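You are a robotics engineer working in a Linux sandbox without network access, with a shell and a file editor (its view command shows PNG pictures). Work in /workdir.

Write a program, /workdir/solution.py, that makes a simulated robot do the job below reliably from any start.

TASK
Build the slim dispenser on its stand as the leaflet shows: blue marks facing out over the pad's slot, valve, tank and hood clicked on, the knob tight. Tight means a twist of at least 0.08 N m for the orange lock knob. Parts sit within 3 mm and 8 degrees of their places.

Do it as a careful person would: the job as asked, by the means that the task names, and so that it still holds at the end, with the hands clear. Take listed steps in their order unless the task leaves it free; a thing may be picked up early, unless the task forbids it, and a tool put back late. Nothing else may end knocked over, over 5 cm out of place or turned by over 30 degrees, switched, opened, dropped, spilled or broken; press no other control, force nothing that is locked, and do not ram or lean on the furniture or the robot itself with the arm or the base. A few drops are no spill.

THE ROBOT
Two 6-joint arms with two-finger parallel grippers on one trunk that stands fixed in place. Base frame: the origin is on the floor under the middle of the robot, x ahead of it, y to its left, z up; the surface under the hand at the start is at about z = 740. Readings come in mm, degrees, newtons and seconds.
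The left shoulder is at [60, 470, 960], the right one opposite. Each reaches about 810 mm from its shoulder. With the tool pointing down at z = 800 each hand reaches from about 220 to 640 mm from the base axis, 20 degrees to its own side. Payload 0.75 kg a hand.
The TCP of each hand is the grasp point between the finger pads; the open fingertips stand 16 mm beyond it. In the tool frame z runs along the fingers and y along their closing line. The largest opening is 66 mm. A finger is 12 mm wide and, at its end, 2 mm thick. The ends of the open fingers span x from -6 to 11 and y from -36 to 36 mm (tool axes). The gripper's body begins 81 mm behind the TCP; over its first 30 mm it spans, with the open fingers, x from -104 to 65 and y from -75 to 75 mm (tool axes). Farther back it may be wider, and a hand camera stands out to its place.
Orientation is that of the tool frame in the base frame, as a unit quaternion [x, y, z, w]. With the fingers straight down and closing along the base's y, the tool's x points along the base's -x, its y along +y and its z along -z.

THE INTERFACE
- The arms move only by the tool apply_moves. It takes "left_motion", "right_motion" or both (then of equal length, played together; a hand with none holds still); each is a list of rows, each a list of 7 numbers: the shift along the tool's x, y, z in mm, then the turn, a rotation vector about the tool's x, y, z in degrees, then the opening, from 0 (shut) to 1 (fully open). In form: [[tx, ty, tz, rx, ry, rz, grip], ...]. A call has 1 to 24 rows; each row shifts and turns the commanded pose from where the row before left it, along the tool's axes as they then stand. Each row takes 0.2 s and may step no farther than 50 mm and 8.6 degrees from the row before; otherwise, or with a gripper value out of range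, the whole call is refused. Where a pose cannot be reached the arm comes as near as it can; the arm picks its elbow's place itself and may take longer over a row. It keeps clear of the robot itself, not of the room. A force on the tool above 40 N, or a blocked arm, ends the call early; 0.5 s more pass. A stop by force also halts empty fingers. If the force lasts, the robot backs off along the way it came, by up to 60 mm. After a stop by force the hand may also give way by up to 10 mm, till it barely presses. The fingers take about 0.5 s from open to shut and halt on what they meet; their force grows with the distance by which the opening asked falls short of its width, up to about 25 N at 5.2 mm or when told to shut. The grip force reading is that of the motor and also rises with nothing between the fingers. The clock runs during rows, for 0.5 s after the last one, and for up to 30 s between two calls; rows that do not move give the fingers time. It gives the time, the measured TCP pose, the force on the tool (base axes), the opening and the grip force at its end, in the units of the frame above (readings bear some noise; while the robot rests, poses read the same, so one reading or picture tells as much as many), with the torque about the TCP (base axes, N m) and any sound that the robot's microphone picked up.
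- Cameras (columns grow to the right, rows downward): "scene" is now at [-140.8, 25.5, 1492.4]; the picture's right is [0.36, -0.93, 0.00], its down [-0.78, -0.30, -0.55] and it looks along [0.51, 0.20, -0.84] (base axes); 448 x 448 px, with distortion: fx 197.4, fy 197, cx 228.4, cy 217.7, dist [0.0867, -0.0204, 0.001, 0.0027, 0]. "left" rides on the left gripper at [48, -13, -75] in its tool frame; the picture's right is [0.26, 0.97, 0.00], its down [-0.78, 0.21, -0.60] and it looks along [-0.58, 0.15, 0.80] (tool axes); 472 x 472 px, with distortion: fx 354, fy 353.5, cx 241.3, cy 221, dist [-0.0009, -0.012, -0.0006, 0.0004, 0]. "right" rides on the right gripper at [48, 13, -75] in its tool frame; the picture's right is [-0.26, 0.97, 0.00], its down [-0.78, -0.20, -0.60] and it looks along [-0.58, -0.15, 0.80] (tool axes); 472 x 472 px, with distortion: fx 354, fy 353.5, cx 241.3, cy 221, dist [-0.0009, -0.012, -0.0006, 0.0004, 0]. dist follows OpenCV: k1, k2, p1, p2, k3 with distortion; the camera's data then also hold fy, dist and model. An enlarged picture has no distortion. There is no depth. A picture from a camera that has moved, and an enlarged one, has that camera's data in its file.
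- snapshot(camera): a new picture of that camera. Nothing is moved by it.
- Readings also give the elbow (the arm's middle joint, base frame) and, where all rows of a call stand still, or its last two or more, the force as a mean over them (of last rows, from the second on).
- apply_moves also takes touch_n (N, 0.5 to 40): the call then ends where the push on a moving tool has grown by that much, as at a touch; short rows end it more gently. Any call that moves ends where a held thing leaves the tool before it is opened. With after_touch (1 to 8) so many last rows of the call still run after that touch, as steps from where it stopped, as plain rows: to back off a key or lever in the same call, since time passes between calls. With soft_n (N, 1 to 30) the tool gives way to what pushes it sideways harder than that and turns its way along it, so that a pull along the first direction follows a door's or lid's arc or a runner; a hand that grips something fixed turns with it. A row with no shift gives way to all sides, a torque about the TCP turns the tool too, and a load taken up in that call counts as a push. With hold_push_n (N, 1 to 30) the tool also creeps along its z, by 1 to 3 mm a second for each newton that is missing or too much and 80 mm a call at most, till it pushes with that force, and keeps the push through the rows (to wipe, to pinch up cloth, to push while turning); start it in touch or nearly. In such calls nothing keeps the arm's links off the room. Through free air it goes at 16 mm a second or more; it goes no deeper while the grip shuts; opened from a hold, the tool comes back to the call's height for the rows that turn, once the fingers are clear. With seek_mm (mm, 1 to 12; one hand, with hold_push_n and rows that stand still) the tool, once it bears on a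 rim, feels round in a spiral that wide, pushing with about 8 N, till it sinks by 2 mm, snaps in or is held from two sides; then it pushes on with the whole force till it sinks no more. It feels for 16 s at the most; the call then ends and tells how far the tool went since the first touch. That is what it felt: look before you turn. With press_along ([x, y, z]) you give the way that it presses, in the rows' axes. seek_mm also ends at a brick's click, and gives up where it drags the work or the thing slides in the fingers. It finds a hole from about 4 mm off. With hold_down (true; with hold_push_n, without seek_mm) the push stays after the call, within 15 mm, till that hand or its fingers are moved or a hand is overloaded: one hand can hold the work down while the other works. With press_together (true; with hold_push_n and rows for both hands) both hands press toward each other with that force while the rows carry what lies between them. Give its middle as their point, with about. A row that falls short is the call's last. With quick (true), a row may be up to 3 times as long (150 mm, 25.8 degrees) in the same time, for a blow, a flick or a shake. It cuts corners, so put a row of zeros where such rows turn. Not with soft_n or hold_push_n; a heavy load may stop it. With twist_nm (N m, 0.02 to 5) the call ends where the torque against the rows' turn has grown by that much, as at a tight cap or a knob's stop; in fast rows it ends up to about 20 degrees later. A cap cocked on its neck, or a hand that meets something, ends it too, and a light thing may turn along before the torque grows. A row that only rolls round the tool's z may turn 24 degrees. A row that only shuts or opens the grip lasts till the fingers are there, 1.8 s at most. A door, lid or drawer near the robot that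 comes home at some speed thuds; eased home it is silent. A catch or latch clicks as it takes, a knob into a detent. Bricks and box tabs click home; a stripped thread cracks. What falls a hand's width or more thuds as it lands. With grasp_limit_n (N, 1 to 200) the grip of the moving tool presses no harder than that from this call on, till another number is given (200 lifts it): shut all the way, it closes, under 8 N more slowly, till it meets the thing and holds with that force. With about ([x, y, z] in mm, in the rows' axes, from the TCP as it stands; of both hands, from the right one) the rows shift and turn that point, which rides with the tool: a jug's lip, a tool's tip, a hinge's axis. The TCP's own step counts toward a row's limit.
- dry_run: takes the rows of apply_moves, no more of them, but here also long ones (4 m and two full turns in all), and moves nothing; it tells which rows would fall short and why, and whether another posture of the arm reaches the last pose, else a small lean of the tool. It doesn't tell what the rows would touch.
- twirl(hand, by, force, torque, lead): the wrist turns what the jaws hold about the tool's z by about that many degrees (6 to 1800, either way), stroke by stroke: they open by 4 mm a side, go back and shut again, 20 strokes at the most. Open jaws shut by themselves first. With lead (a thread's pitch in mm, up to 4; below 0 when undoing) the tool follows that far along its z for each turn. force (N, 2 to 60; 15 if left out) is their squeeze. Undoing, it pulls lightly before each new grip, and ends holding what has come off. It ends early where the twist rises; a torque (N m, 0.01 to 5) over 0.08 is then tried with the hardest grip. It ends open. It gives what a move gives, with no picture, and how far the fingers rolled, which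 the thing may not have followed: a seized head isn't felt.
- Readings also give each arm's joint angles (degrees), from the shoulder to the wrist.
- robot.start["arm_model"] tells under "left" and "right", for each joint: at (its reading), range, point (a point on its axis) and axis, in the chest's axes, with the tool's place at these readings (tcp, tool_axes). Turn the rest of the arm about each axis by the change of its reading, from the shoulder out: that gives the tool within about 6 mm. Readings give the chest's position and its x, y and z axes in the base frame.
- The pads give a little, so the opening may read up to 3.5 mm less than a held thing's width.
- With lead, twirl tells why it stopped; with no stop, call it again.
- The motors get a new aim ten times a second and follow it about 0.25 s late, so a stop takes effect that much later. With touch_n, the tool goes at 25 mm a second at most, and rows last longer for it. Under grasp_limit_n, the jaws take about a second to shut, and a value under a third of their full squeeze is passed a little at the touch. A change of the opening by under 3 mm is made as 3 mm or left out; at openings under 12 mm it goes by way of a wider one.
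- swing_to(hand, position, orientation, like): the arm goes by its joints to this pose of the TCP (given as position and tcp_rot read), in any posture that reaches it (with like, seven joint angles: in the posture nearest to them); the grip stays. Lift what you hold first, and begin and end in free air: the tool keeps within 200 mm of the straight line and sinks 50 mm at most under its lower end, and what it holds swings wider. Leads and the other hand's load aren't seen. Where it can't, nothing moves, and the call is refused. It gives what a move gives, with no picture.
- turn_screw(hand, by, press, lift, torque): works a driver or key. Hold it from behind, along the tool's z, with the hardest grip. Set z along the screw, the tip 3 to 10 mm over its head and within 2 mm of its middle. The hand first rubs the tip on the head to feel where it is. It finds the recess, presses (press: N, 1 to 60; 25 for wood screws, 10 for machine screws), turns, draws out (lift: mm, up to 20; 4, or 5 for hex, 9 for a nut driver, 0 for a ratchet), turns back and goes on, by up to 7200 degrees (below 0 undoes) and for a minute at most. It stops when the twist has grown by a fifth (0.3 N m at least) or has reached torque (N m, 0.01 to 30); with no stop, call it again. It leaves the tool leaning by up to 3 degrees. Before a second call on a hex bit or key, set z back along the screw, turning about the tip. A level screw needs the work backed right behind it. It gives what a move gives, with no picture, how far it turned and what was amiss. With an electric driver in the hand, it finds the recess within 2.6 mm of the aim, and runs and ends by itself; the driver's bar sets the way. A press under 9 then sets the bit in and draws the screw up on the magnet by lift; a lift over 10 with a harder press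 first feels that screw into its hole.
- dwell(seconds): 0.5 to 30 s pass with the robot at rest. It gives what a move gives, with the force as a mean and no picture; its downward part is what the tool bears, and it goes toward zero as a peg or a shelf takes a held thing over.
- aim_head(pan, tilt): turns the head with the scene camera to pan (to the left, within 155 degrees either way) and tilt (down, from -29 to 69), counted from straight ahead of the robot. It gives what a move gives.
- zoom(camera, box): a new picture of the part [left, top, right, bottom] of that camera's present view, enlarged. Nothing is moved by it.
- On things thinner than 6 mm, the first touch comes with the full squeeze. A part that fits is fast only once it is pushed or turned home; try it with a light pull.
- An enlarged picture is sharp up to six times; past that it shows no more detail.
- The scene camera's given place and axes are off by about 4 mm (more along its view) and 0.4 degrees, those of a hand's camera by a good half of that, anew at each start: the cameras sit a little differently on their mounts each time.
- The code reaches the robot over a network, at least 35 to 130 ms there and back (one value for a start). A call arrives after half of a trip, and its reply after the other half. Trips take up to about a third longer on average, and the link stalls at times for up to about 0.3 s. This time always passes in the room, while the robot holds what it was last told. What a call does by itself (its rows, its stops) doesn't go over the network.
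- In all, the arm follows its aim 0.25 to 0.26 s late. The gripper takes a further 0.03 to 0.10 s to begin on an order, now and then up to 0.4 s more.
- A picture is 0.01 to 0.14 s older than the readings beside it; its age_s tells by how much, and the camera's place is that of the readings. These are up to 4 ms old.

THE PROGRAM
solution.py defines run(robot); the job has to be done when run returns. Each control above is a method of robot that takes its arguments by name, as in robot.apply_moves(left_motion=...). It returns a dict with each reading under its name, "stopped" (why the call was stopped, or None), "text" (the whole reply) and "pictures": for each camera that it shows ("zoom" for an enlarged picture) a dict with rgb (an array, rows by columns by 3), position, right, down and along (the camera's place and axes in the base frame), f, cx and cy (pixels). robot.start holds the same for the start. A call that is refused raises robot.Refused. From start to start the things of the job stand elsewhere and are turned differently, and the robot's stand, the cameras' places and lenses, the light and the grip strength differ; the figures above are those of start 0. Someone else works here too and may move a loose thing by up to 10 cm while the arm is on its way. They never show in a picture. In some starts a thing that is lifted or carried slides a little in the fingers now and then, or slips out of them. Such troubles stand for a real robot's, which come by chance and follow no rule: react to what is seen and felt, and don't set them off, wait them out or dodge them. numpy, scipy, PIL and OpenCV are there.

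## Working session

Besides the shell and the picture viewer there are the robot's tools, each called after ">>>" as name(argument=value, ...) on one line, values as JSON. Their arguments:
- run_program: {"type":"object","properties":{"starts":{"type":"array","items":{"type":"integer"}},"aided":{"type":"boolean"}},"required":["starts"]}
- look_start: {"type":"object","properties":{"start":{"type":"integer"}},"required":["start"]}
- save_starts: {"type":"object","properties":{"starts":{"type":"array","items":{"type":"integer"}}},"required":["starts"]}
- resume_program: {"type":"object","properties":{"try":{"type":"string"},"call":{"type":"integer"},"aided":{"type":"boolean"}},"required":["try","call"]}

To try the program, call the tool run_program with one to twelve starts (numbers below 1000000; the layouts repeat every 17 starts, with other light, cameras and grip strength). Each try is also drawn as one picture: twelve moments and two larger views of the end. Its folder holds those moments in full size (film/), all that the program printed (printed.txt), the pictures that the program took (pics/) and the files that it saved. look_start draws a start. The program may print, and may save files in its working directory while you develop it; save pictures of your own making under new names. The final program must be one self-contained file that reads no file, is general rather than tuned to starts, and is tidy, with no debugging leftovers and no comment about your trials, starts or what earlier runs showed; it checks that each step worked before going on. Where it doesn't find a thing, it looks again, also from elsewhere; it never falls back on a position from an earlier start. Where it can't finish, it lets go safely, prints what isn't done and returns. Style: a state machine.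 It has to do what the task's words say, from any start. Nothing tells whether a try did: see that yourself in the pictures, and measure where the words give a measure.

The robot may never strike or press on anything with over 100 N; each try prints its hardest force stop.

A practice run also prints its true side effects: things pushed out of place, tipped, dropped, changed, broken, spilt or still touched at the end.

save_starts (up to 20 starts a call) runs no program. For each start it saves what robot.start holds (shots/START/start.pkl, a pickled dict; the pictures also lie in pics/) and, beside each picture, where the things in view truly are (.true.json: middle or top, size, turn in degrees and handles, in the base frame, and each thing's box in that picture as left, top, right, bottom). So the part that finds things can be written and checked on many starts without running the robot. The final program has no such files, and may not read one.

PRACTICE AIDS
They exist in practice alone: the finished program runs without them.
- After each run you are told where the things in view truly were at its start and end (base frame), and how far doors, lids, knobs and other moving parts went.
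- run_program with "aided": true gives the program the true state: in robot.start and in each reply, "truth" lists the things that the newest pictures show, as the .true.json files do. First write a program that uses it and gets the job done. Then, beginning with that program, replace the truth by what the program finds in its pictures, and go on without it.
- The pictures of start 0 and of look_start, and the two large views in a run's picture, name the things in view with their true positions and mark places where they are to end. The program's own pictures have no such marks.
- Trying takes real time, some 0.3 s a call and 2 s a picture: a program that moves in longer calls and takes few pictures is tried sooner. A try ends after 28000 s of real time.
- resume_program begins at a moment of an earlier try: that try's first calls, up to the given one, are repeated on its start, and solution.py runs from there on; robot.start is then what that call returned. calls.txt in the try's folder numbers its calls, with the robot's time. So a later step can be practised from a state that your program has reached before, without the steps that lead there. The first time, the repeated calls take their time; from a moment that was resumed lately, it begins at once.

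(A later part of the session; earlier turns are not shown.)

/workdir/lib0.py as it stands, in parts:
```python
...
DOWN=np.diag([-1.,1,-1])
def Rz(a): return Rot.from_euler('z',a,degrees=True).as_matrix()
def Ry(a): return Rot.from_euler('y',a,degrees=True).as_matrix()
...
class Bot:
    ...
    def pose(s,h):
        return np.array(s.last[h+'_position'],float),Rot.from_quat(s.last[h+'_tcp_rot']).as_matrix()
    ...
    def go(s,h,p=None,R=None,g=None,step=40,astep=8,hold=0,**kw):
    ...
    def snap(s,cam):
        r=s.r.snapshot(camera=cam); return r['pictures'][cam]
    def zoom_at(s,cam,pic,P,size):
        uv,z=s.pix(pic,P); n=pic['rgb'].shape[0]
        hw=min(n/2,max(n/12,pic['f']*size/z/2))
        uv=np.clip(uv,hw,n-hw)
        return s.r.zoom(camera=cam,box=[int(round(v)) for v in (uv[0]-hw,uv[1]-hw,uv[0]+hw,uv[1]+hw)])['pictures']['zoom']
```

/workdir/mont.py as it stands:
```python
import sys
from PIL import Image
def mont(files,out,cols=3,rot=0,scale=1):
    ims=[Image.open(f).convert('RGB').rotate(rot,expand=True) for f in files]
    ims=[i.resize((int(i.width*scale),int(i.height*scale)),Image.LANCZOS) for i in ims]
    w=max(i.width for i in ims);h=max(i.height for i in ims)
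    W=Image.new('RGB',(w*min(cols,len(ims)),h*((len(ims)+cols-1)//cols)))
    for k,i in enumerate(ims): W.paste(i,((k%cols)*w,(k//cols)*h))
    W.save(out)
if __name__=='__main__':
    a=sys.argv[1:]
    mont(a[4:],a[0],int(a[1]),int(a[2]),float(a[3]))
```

View /tmp/a.png

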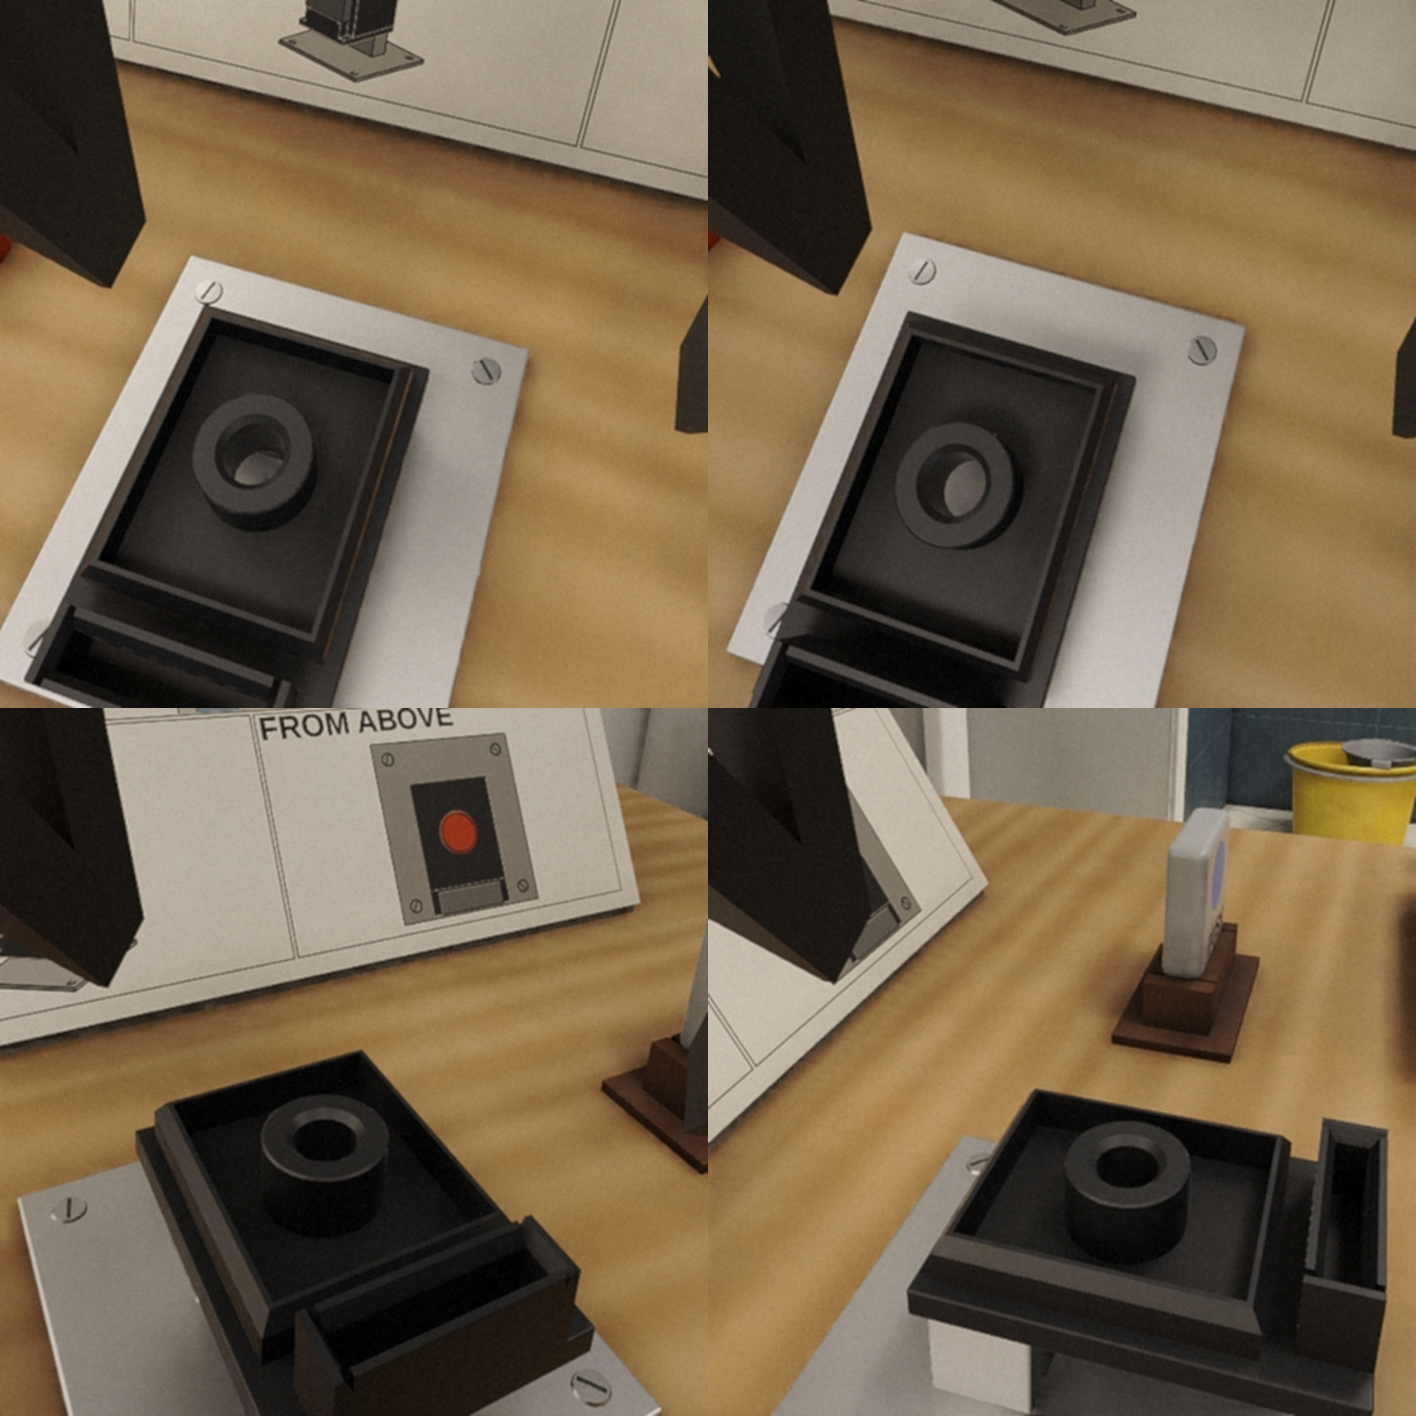

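View /tmp/b.png

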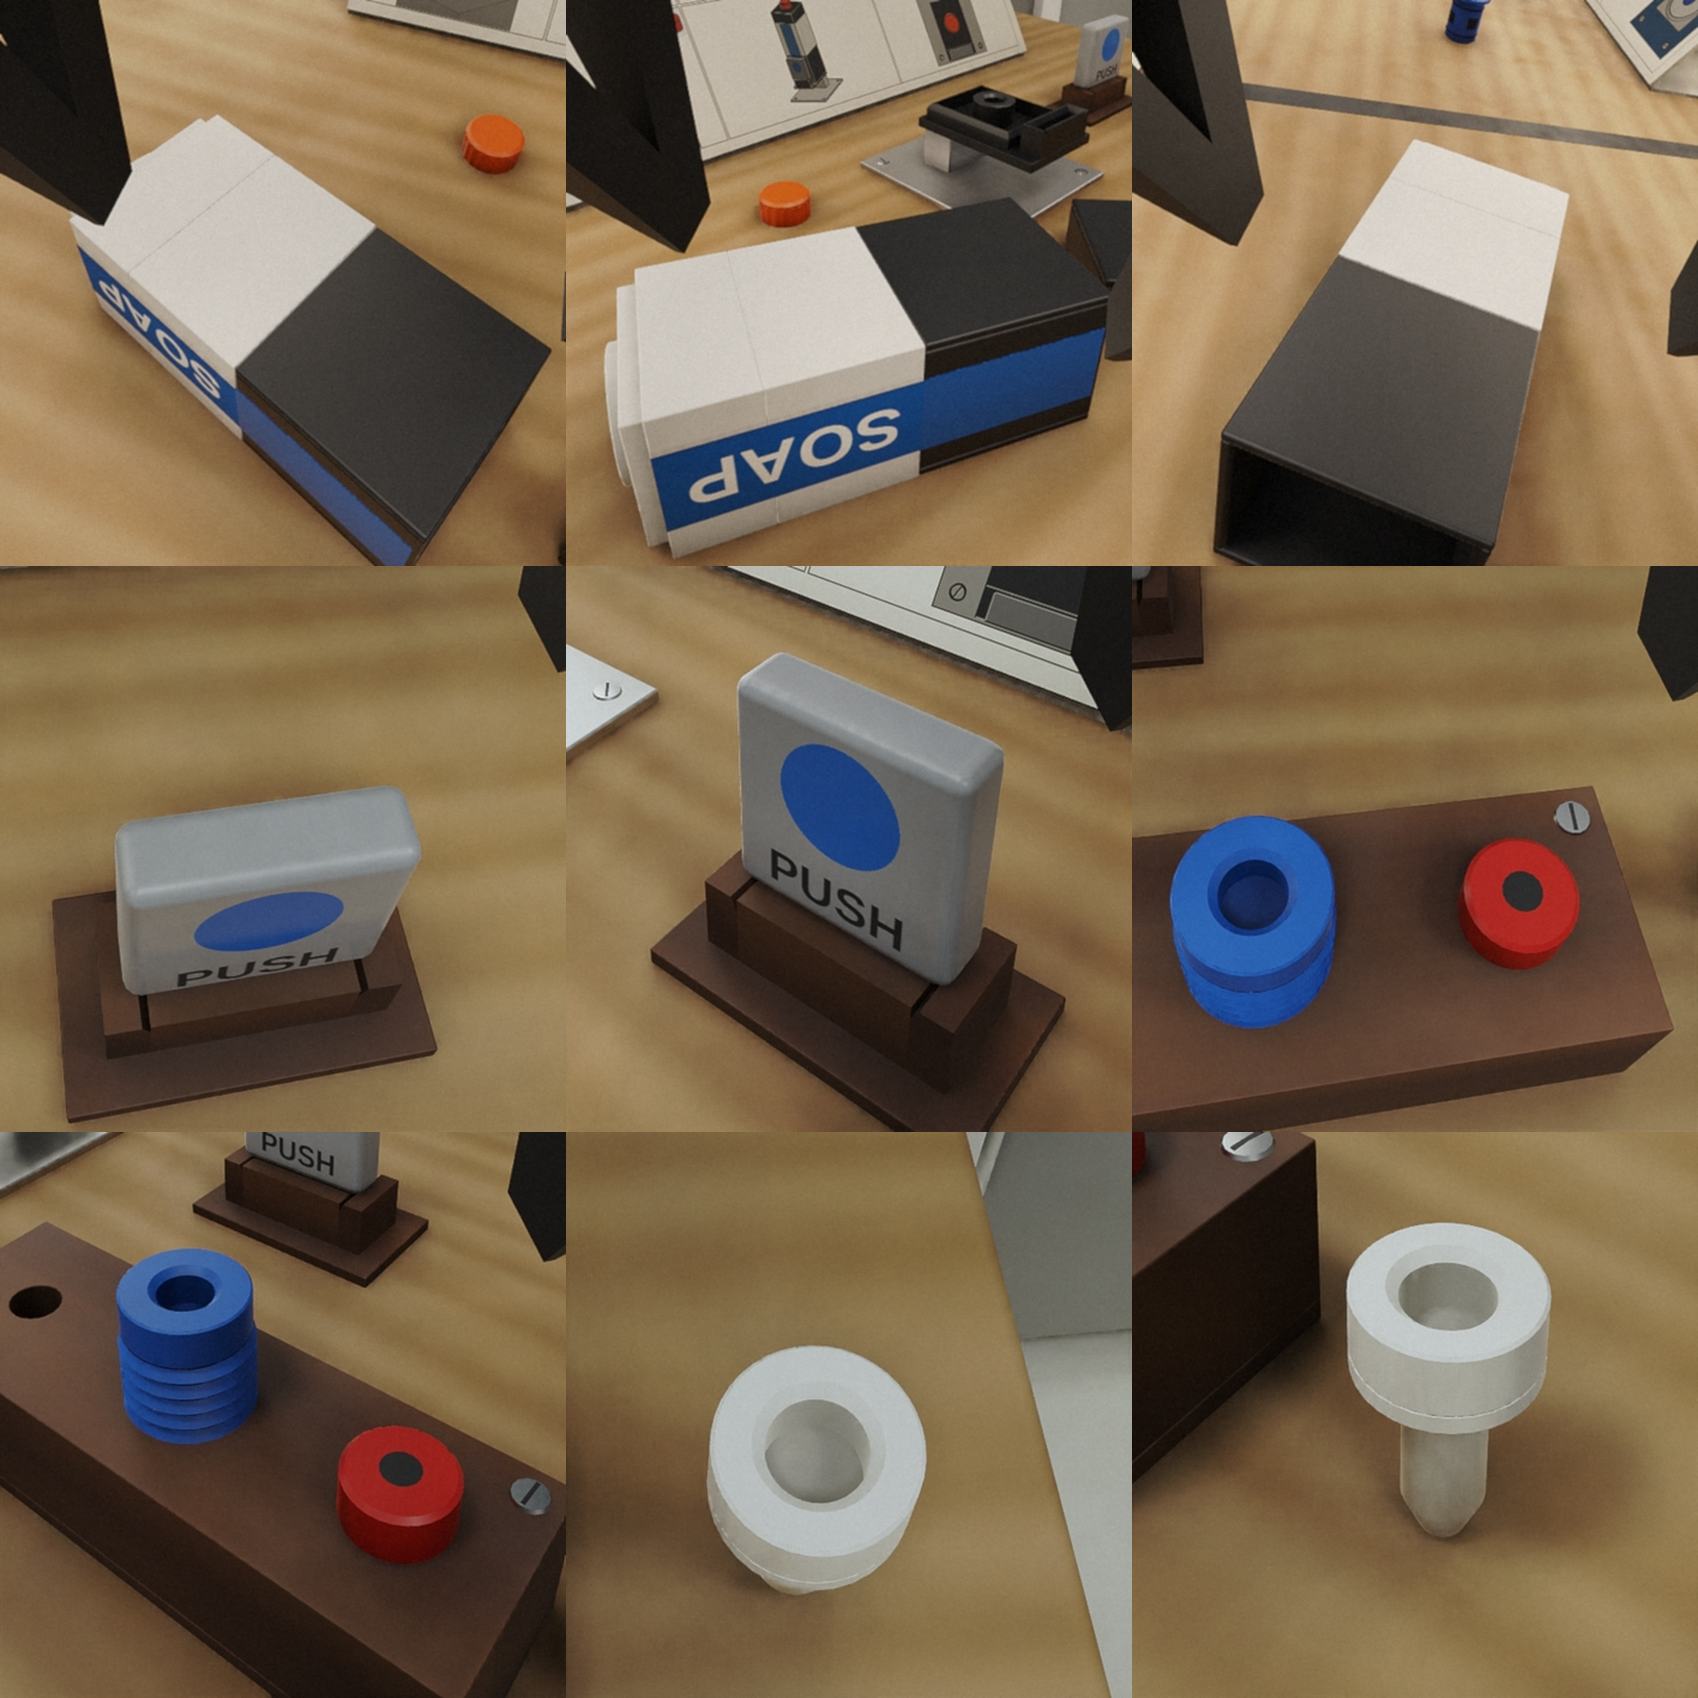

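```bash
cd /workdir; cat > pk.py <<'EOF'
import json,numpy as np
from PIL import Image
def load(f):
    f=f.replace('.png','')
    d=json.load(open(f+'.json')); d={k:(np.array(v) if isinstance(v,list) else v) for k,v in d.items()}
    d['rgb']=np.array(Image.open(f+'.png').convert('RGB')); return d
def ray(p,u,v):
    d=p['along']+p['right']*(u-p['cx'])/p['f']+p['down']*(v-p['cy'])/p['f']; return d/np.linalg.norm(d)
def onz(p,u,v,z):
    d=ray(p,u,v); return p['position']+d*(z-p['position'][2])/d[2]
EOF
python3 - <<'EOF'
from pk import *
import cv2,glob
p=load('runs/002_start4/pics/009_zoom')
f=lambda u,v,z: onz(p,(u-1074)/1.2,(v-537)/1.2,z).round(1)
for q in [(1302,629),(1375,634),(1374,709),(1287,702)]: print('plate',f(*q,743))
for q in [(1422,714),(1556,727),(1558,763),(1421,750)]: print('rack',f(*q,776))
print('pump',f(1493,722,802),'valve',f(1535,738,785),'knob',f(1252,629,754))
Z=sorted(glob.glob('runs/003_start4/pics/*zoom.png'))
# hand views: manual points (montage a, rotated by 180, scale 1.5)
def uv(k,x,y): return (471-(x-708*(k%2))/1.5,471-(y-708*(k//2))/1.5)
pts={'boss':{0:(254,449),1:(956,487),2:(324,1134),3:(1127,1163)},
'plateBL':{0:(191,256),1:(904,232),2:(19,1199)},
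'plateBR':{0:(528,350),1:(1246,326),3:(968,1136)},
'spigBL':{0:(211,316),1:(912,334),2:(172,1104),3:(950,1236)},
'spigBR':{0:(400,368),1:(1107,384),2:(361,1052),3:(1036,1091)},
'spigFL':{0:(95,560),1:(808,593),2:(270,1307),3:(1252,1300)},
'spigFR':{0:(318,640),1:(1020,668),2:(507,1222),3:(1282,1137)},
'baseBL':{2:(137,1131),3:(909,1292)},
'baseBLlow':{2:(141,1152),3:(910,1311)},
'slotFL':{2:(340,1362),3:(1384,1292)},
'slotFR':{2:(578,1270),3:(1387,1130)},
'slotBL':{2:(296,1312),3:(1305,1278)},
'slotBR':{2:(528,1217),3:(1324,1120)},
}
P=[load(z) for z in Z[:4]]
for n,o in pts.items():
    A=np.zeros((3,3));b=np.zeros(3)
    for k,xy in o.items():
        d=ray(P[k],*uv(k,*xy)); M=np.eye(3)-np.outer(d,d); A+=M; b+=M@P[k]['position']
    X=np.linalg.solve(A,b); print(n,X.round(1),[round(np.linalg.norm(np.cross(X-P[k]['position'],ray(P[k],*uv(k,*xy)))),1) for k,xy in o.items()])
EOF
```

```text
plate [474.2 141.8 743. ]
plate [476.1  42.6 743. ]
plate [361.4  34.4 743. ]
plate [360.  142.4 743. ]
rack [339.8 -23.  776. ]
rack [ 338.8 -177.   776. ]
rack [ 294.1 -174.5  776. ]
rack [294.  -23.4 776. ]
pump [ 321.6 -101.1  802. ] valve [ 316.8 -149.8  785. ] knob [458.8 206.4 754. ]
boss [419.6  90.7 790.6] [np.float64(2.3), np.float64(0.5), np.float64(0.5), np.float64(2.7)]
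plateBL [481.2 138.1 746.2] [np.float64(0.6), np.float64(0.4), np.float64(0.5)]
plateBR [475.9  40.  745.4] [np.float64(1.7), np.float64(1.7), np.float64(3.4)]
spigBL [446.6 111.  786.5] [np.float64(1.8), np.float64(1.1), np.float64(0.7), np.float64(2.6)]
spigBR [446.   67.4 785. ] [np.float64(1.8), np.float64(1.6), np.float64(0.4), np.float64(3.1)]
spigFL [393.7 113.4 786.7] [np.float64(2.2), np.float64(0.8), np.float64(0.5), np.float64(2.6)]
spigFR [391.7  69.4 783.9] [np.float64(2.5), np.float64(1.3), np.float64(1.1), np.float64(2.6)]
baseBL [449.9 117.3 778.9] [np.float64(1.0), np.float64(1.0)]
baseBLlow [450.5 116.7 773.1] [np.float64(0.7), np.float64(0.7)]
slotFL [372.4 113.1 795.4] [np.float64(2.0), np.float64(2.0)]
slotFR [369.8  73.3 793.6] [np.float64(1.0), np.float64(1.0)]
slotBL [383.8 113.5 794.5] [np.float64(0.9), np.float64(0.9)]
slotBR [381.7  73.1 793.7] [np.float64(1.0), np.float64(1.0)]
```

```bash
cd /workdir; cat > ex2.py <<'EOF'
def run(robot):
    b=Bot(robot)
    b.go('right',[330,-420,1060],DOWN)
    b.go('left',[300,200,1100],DOWN)
    robot.aim_head(pan=20,tilt=30)
    for yaw,pitch,g in [(0,0,1),(0,-36,1),(-70,0,1),(-70,0,0),(20,-36,0.3),(-160,0,0.3)]:
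        R=Rz(yaw)@Ry(pitch)@DOWN if pitch==0 else Rz(20)@Ry(pitch)@DOWN
        b.go('left',[300,160,1100],R,g=g,hold=3)
        pic=b.snap('scene'); p,Q=b.pose('left')
        b.zoom_at('scene',pic,p-Q[:,2]*70,300)
        b.zoom_at('scene',pic,p-Q[:,2]*10,100)
        robot.zoom(camera='left',box=[0,0,472,472])
    b.go('left',[300,160,1100],DOWN,g=1,hold=3)
    # right hand looks at left hand from the side
    R=Rz(80)@Ry(-54)@DOWN
    b.go('right',[290,-60,1130],R,hold=2)
    pic=b.snap('right'); b.zoom_at('right',pic,[300,160,1130],170)
    b.go('left',[300,160,1100],Rz(-90)@DOWN,g=0.5,hold=3)
    pic=b.snap('right'); b.zoom_at('right',pic,[300,160,1130],170)
EOF
cat lib0.py ex2.py > solution.py
```

```text
(no output)
```

>>> run_program(starts=[4])

```text
start 4: the program ran to its end; ended at 39 s after 41 calls; force stops 0; side effects: none; picture: runs/004_start4/film.png
truly, at the start (base frame, mm): white nozzle middle [330.0, -211.0, 760.0], turned 49.0 degrees; blue pump middle [325.0, -100.0, 784.0], turned -90.0 degrees; grey push pad middle [435.0, -55.0, 775.0], turned -90.0 degrees; yellow strainer middle [293.0, 27.0, 758.0], turned -18.0 degrees; red valve middle [325.0, -150.0, 776.0], turned -90.0 degrees; dispenser tank body middle [340.0, 264.0, 768.0], turned 67.0 degrees; tank hood middle [306.0, 119.0, 757.0], turned 44.0 degrees; orange lock knob middle [465.0, 206.0, 747.0], turned -160.0 degrees; dispenser leaflet middle [639.0, 90.0, 873.0], turned -90.0 degrees
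truly, at the end (base frame, mm): white nozzle middle [330.0, -211.0, 760.0], turned 49.0 degrees; blue pump middle [325.0, -100.0, 784.0], turned -90.0 degrees; grey push pad middle [435.0, -55.0, 775.0], turned -90.0 degrees; yellow strainer middle [293.0, 27.0, 758.0], turned -18.0 degrees; red valve middle [325.0, -150.0, 776.0], turned -90.0 degrees; dispenser tank body middle [340.0, 264.0, 768.0], turned 67.0 degrees; tank hood middle [306.0, 119.0, 757.0], turned 44.0 degrees; orange lock knob middle [465.0, 206.0, 747.0], turned -160.0 degrees; dispenser leaflet middle [639.0, 90.0, 873.0], turned -90.0 degrees
right cmd [ 330. -420. 1060.] err [0.  1.2 0.3] [ 0.3  0.3 -0.1] F [1.5, 0.8, 1.1] w 66.0
left cmd [ 300.  200. 1100.] err [ 0.4 -1.4 -0.9] [-0.3 -0.1  0. ] F [2.0, -2.2, 1.2] w 66.0
left cmd [ 300.  160. 1100.] err [-1.3  3.   1.1] [-0.3 -0.1 -0.3] F [-1.2, 2.3, -1.1] w 66.0
left cmd [ 300.  160. 1100.] err [-0.5 -0.7 -0.3] [-0.4  0.1 -0.1] F [0.5, -2.3, 0.8] w 66.0
left cmd [ 300.  160. 1100.] err [-2.8  1.4  0.8] [ 0.1 -0.3  0.1] F [-1.3, 1.4, -0.5] w 66.0
left cmd [ 300.  160. 1100.] err [-1.9  1.9  1. ] [-0.1 -0.2  0.1] F [-1.1, 1.9, -2.4] w 0.0
left cmd [ 300.  160. 1100.] err [-1.5  3.7  0.1] [-0.1 -0.1 -0.1] F [-0.2, 2.4, -0.5] w 20.0
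left cmd [ 300.  160. 1100.] err [-1.   3.4  0.8] [-0.1 -0.1  0.6] F [-1.5, 2.1, -1.5] w 20.0
left cmd [ 300.  160. 1100.] err [-0.3  1.6  1. ] [-0.2 -0.1  0. ] F [-0.2, -0.1, -0.6] w 65.8
right cmd [ 290.  -60. 1130.] err [ 1.2 -3.9 -3.9] [-0.7  0.2 -0.4] F [-1.8, -1.9, -0.7] w 66.0
left cmd [ 300.  160. 1100.] err [-0.2  1.6  1. ] [-0.1 -0.2  0.5] F [-0.3, 0.8, -0.3] w 32.8
```

```bash
cd /workdir; Z=($(ls runs/004_start4/pics/*zoom.png)); python3 mont.py /tmp/a.png 4 0 1 ${Z[0]} ${Z[3]} ${Z[6]} ${Z[15]} ${Z[1]} ${Z[7]} ${Z[10]} ${Z[13]} ${Z[2]} ${Z[11]} ${Z[18]} ${Z[19]}
```

```text
(no output)
```

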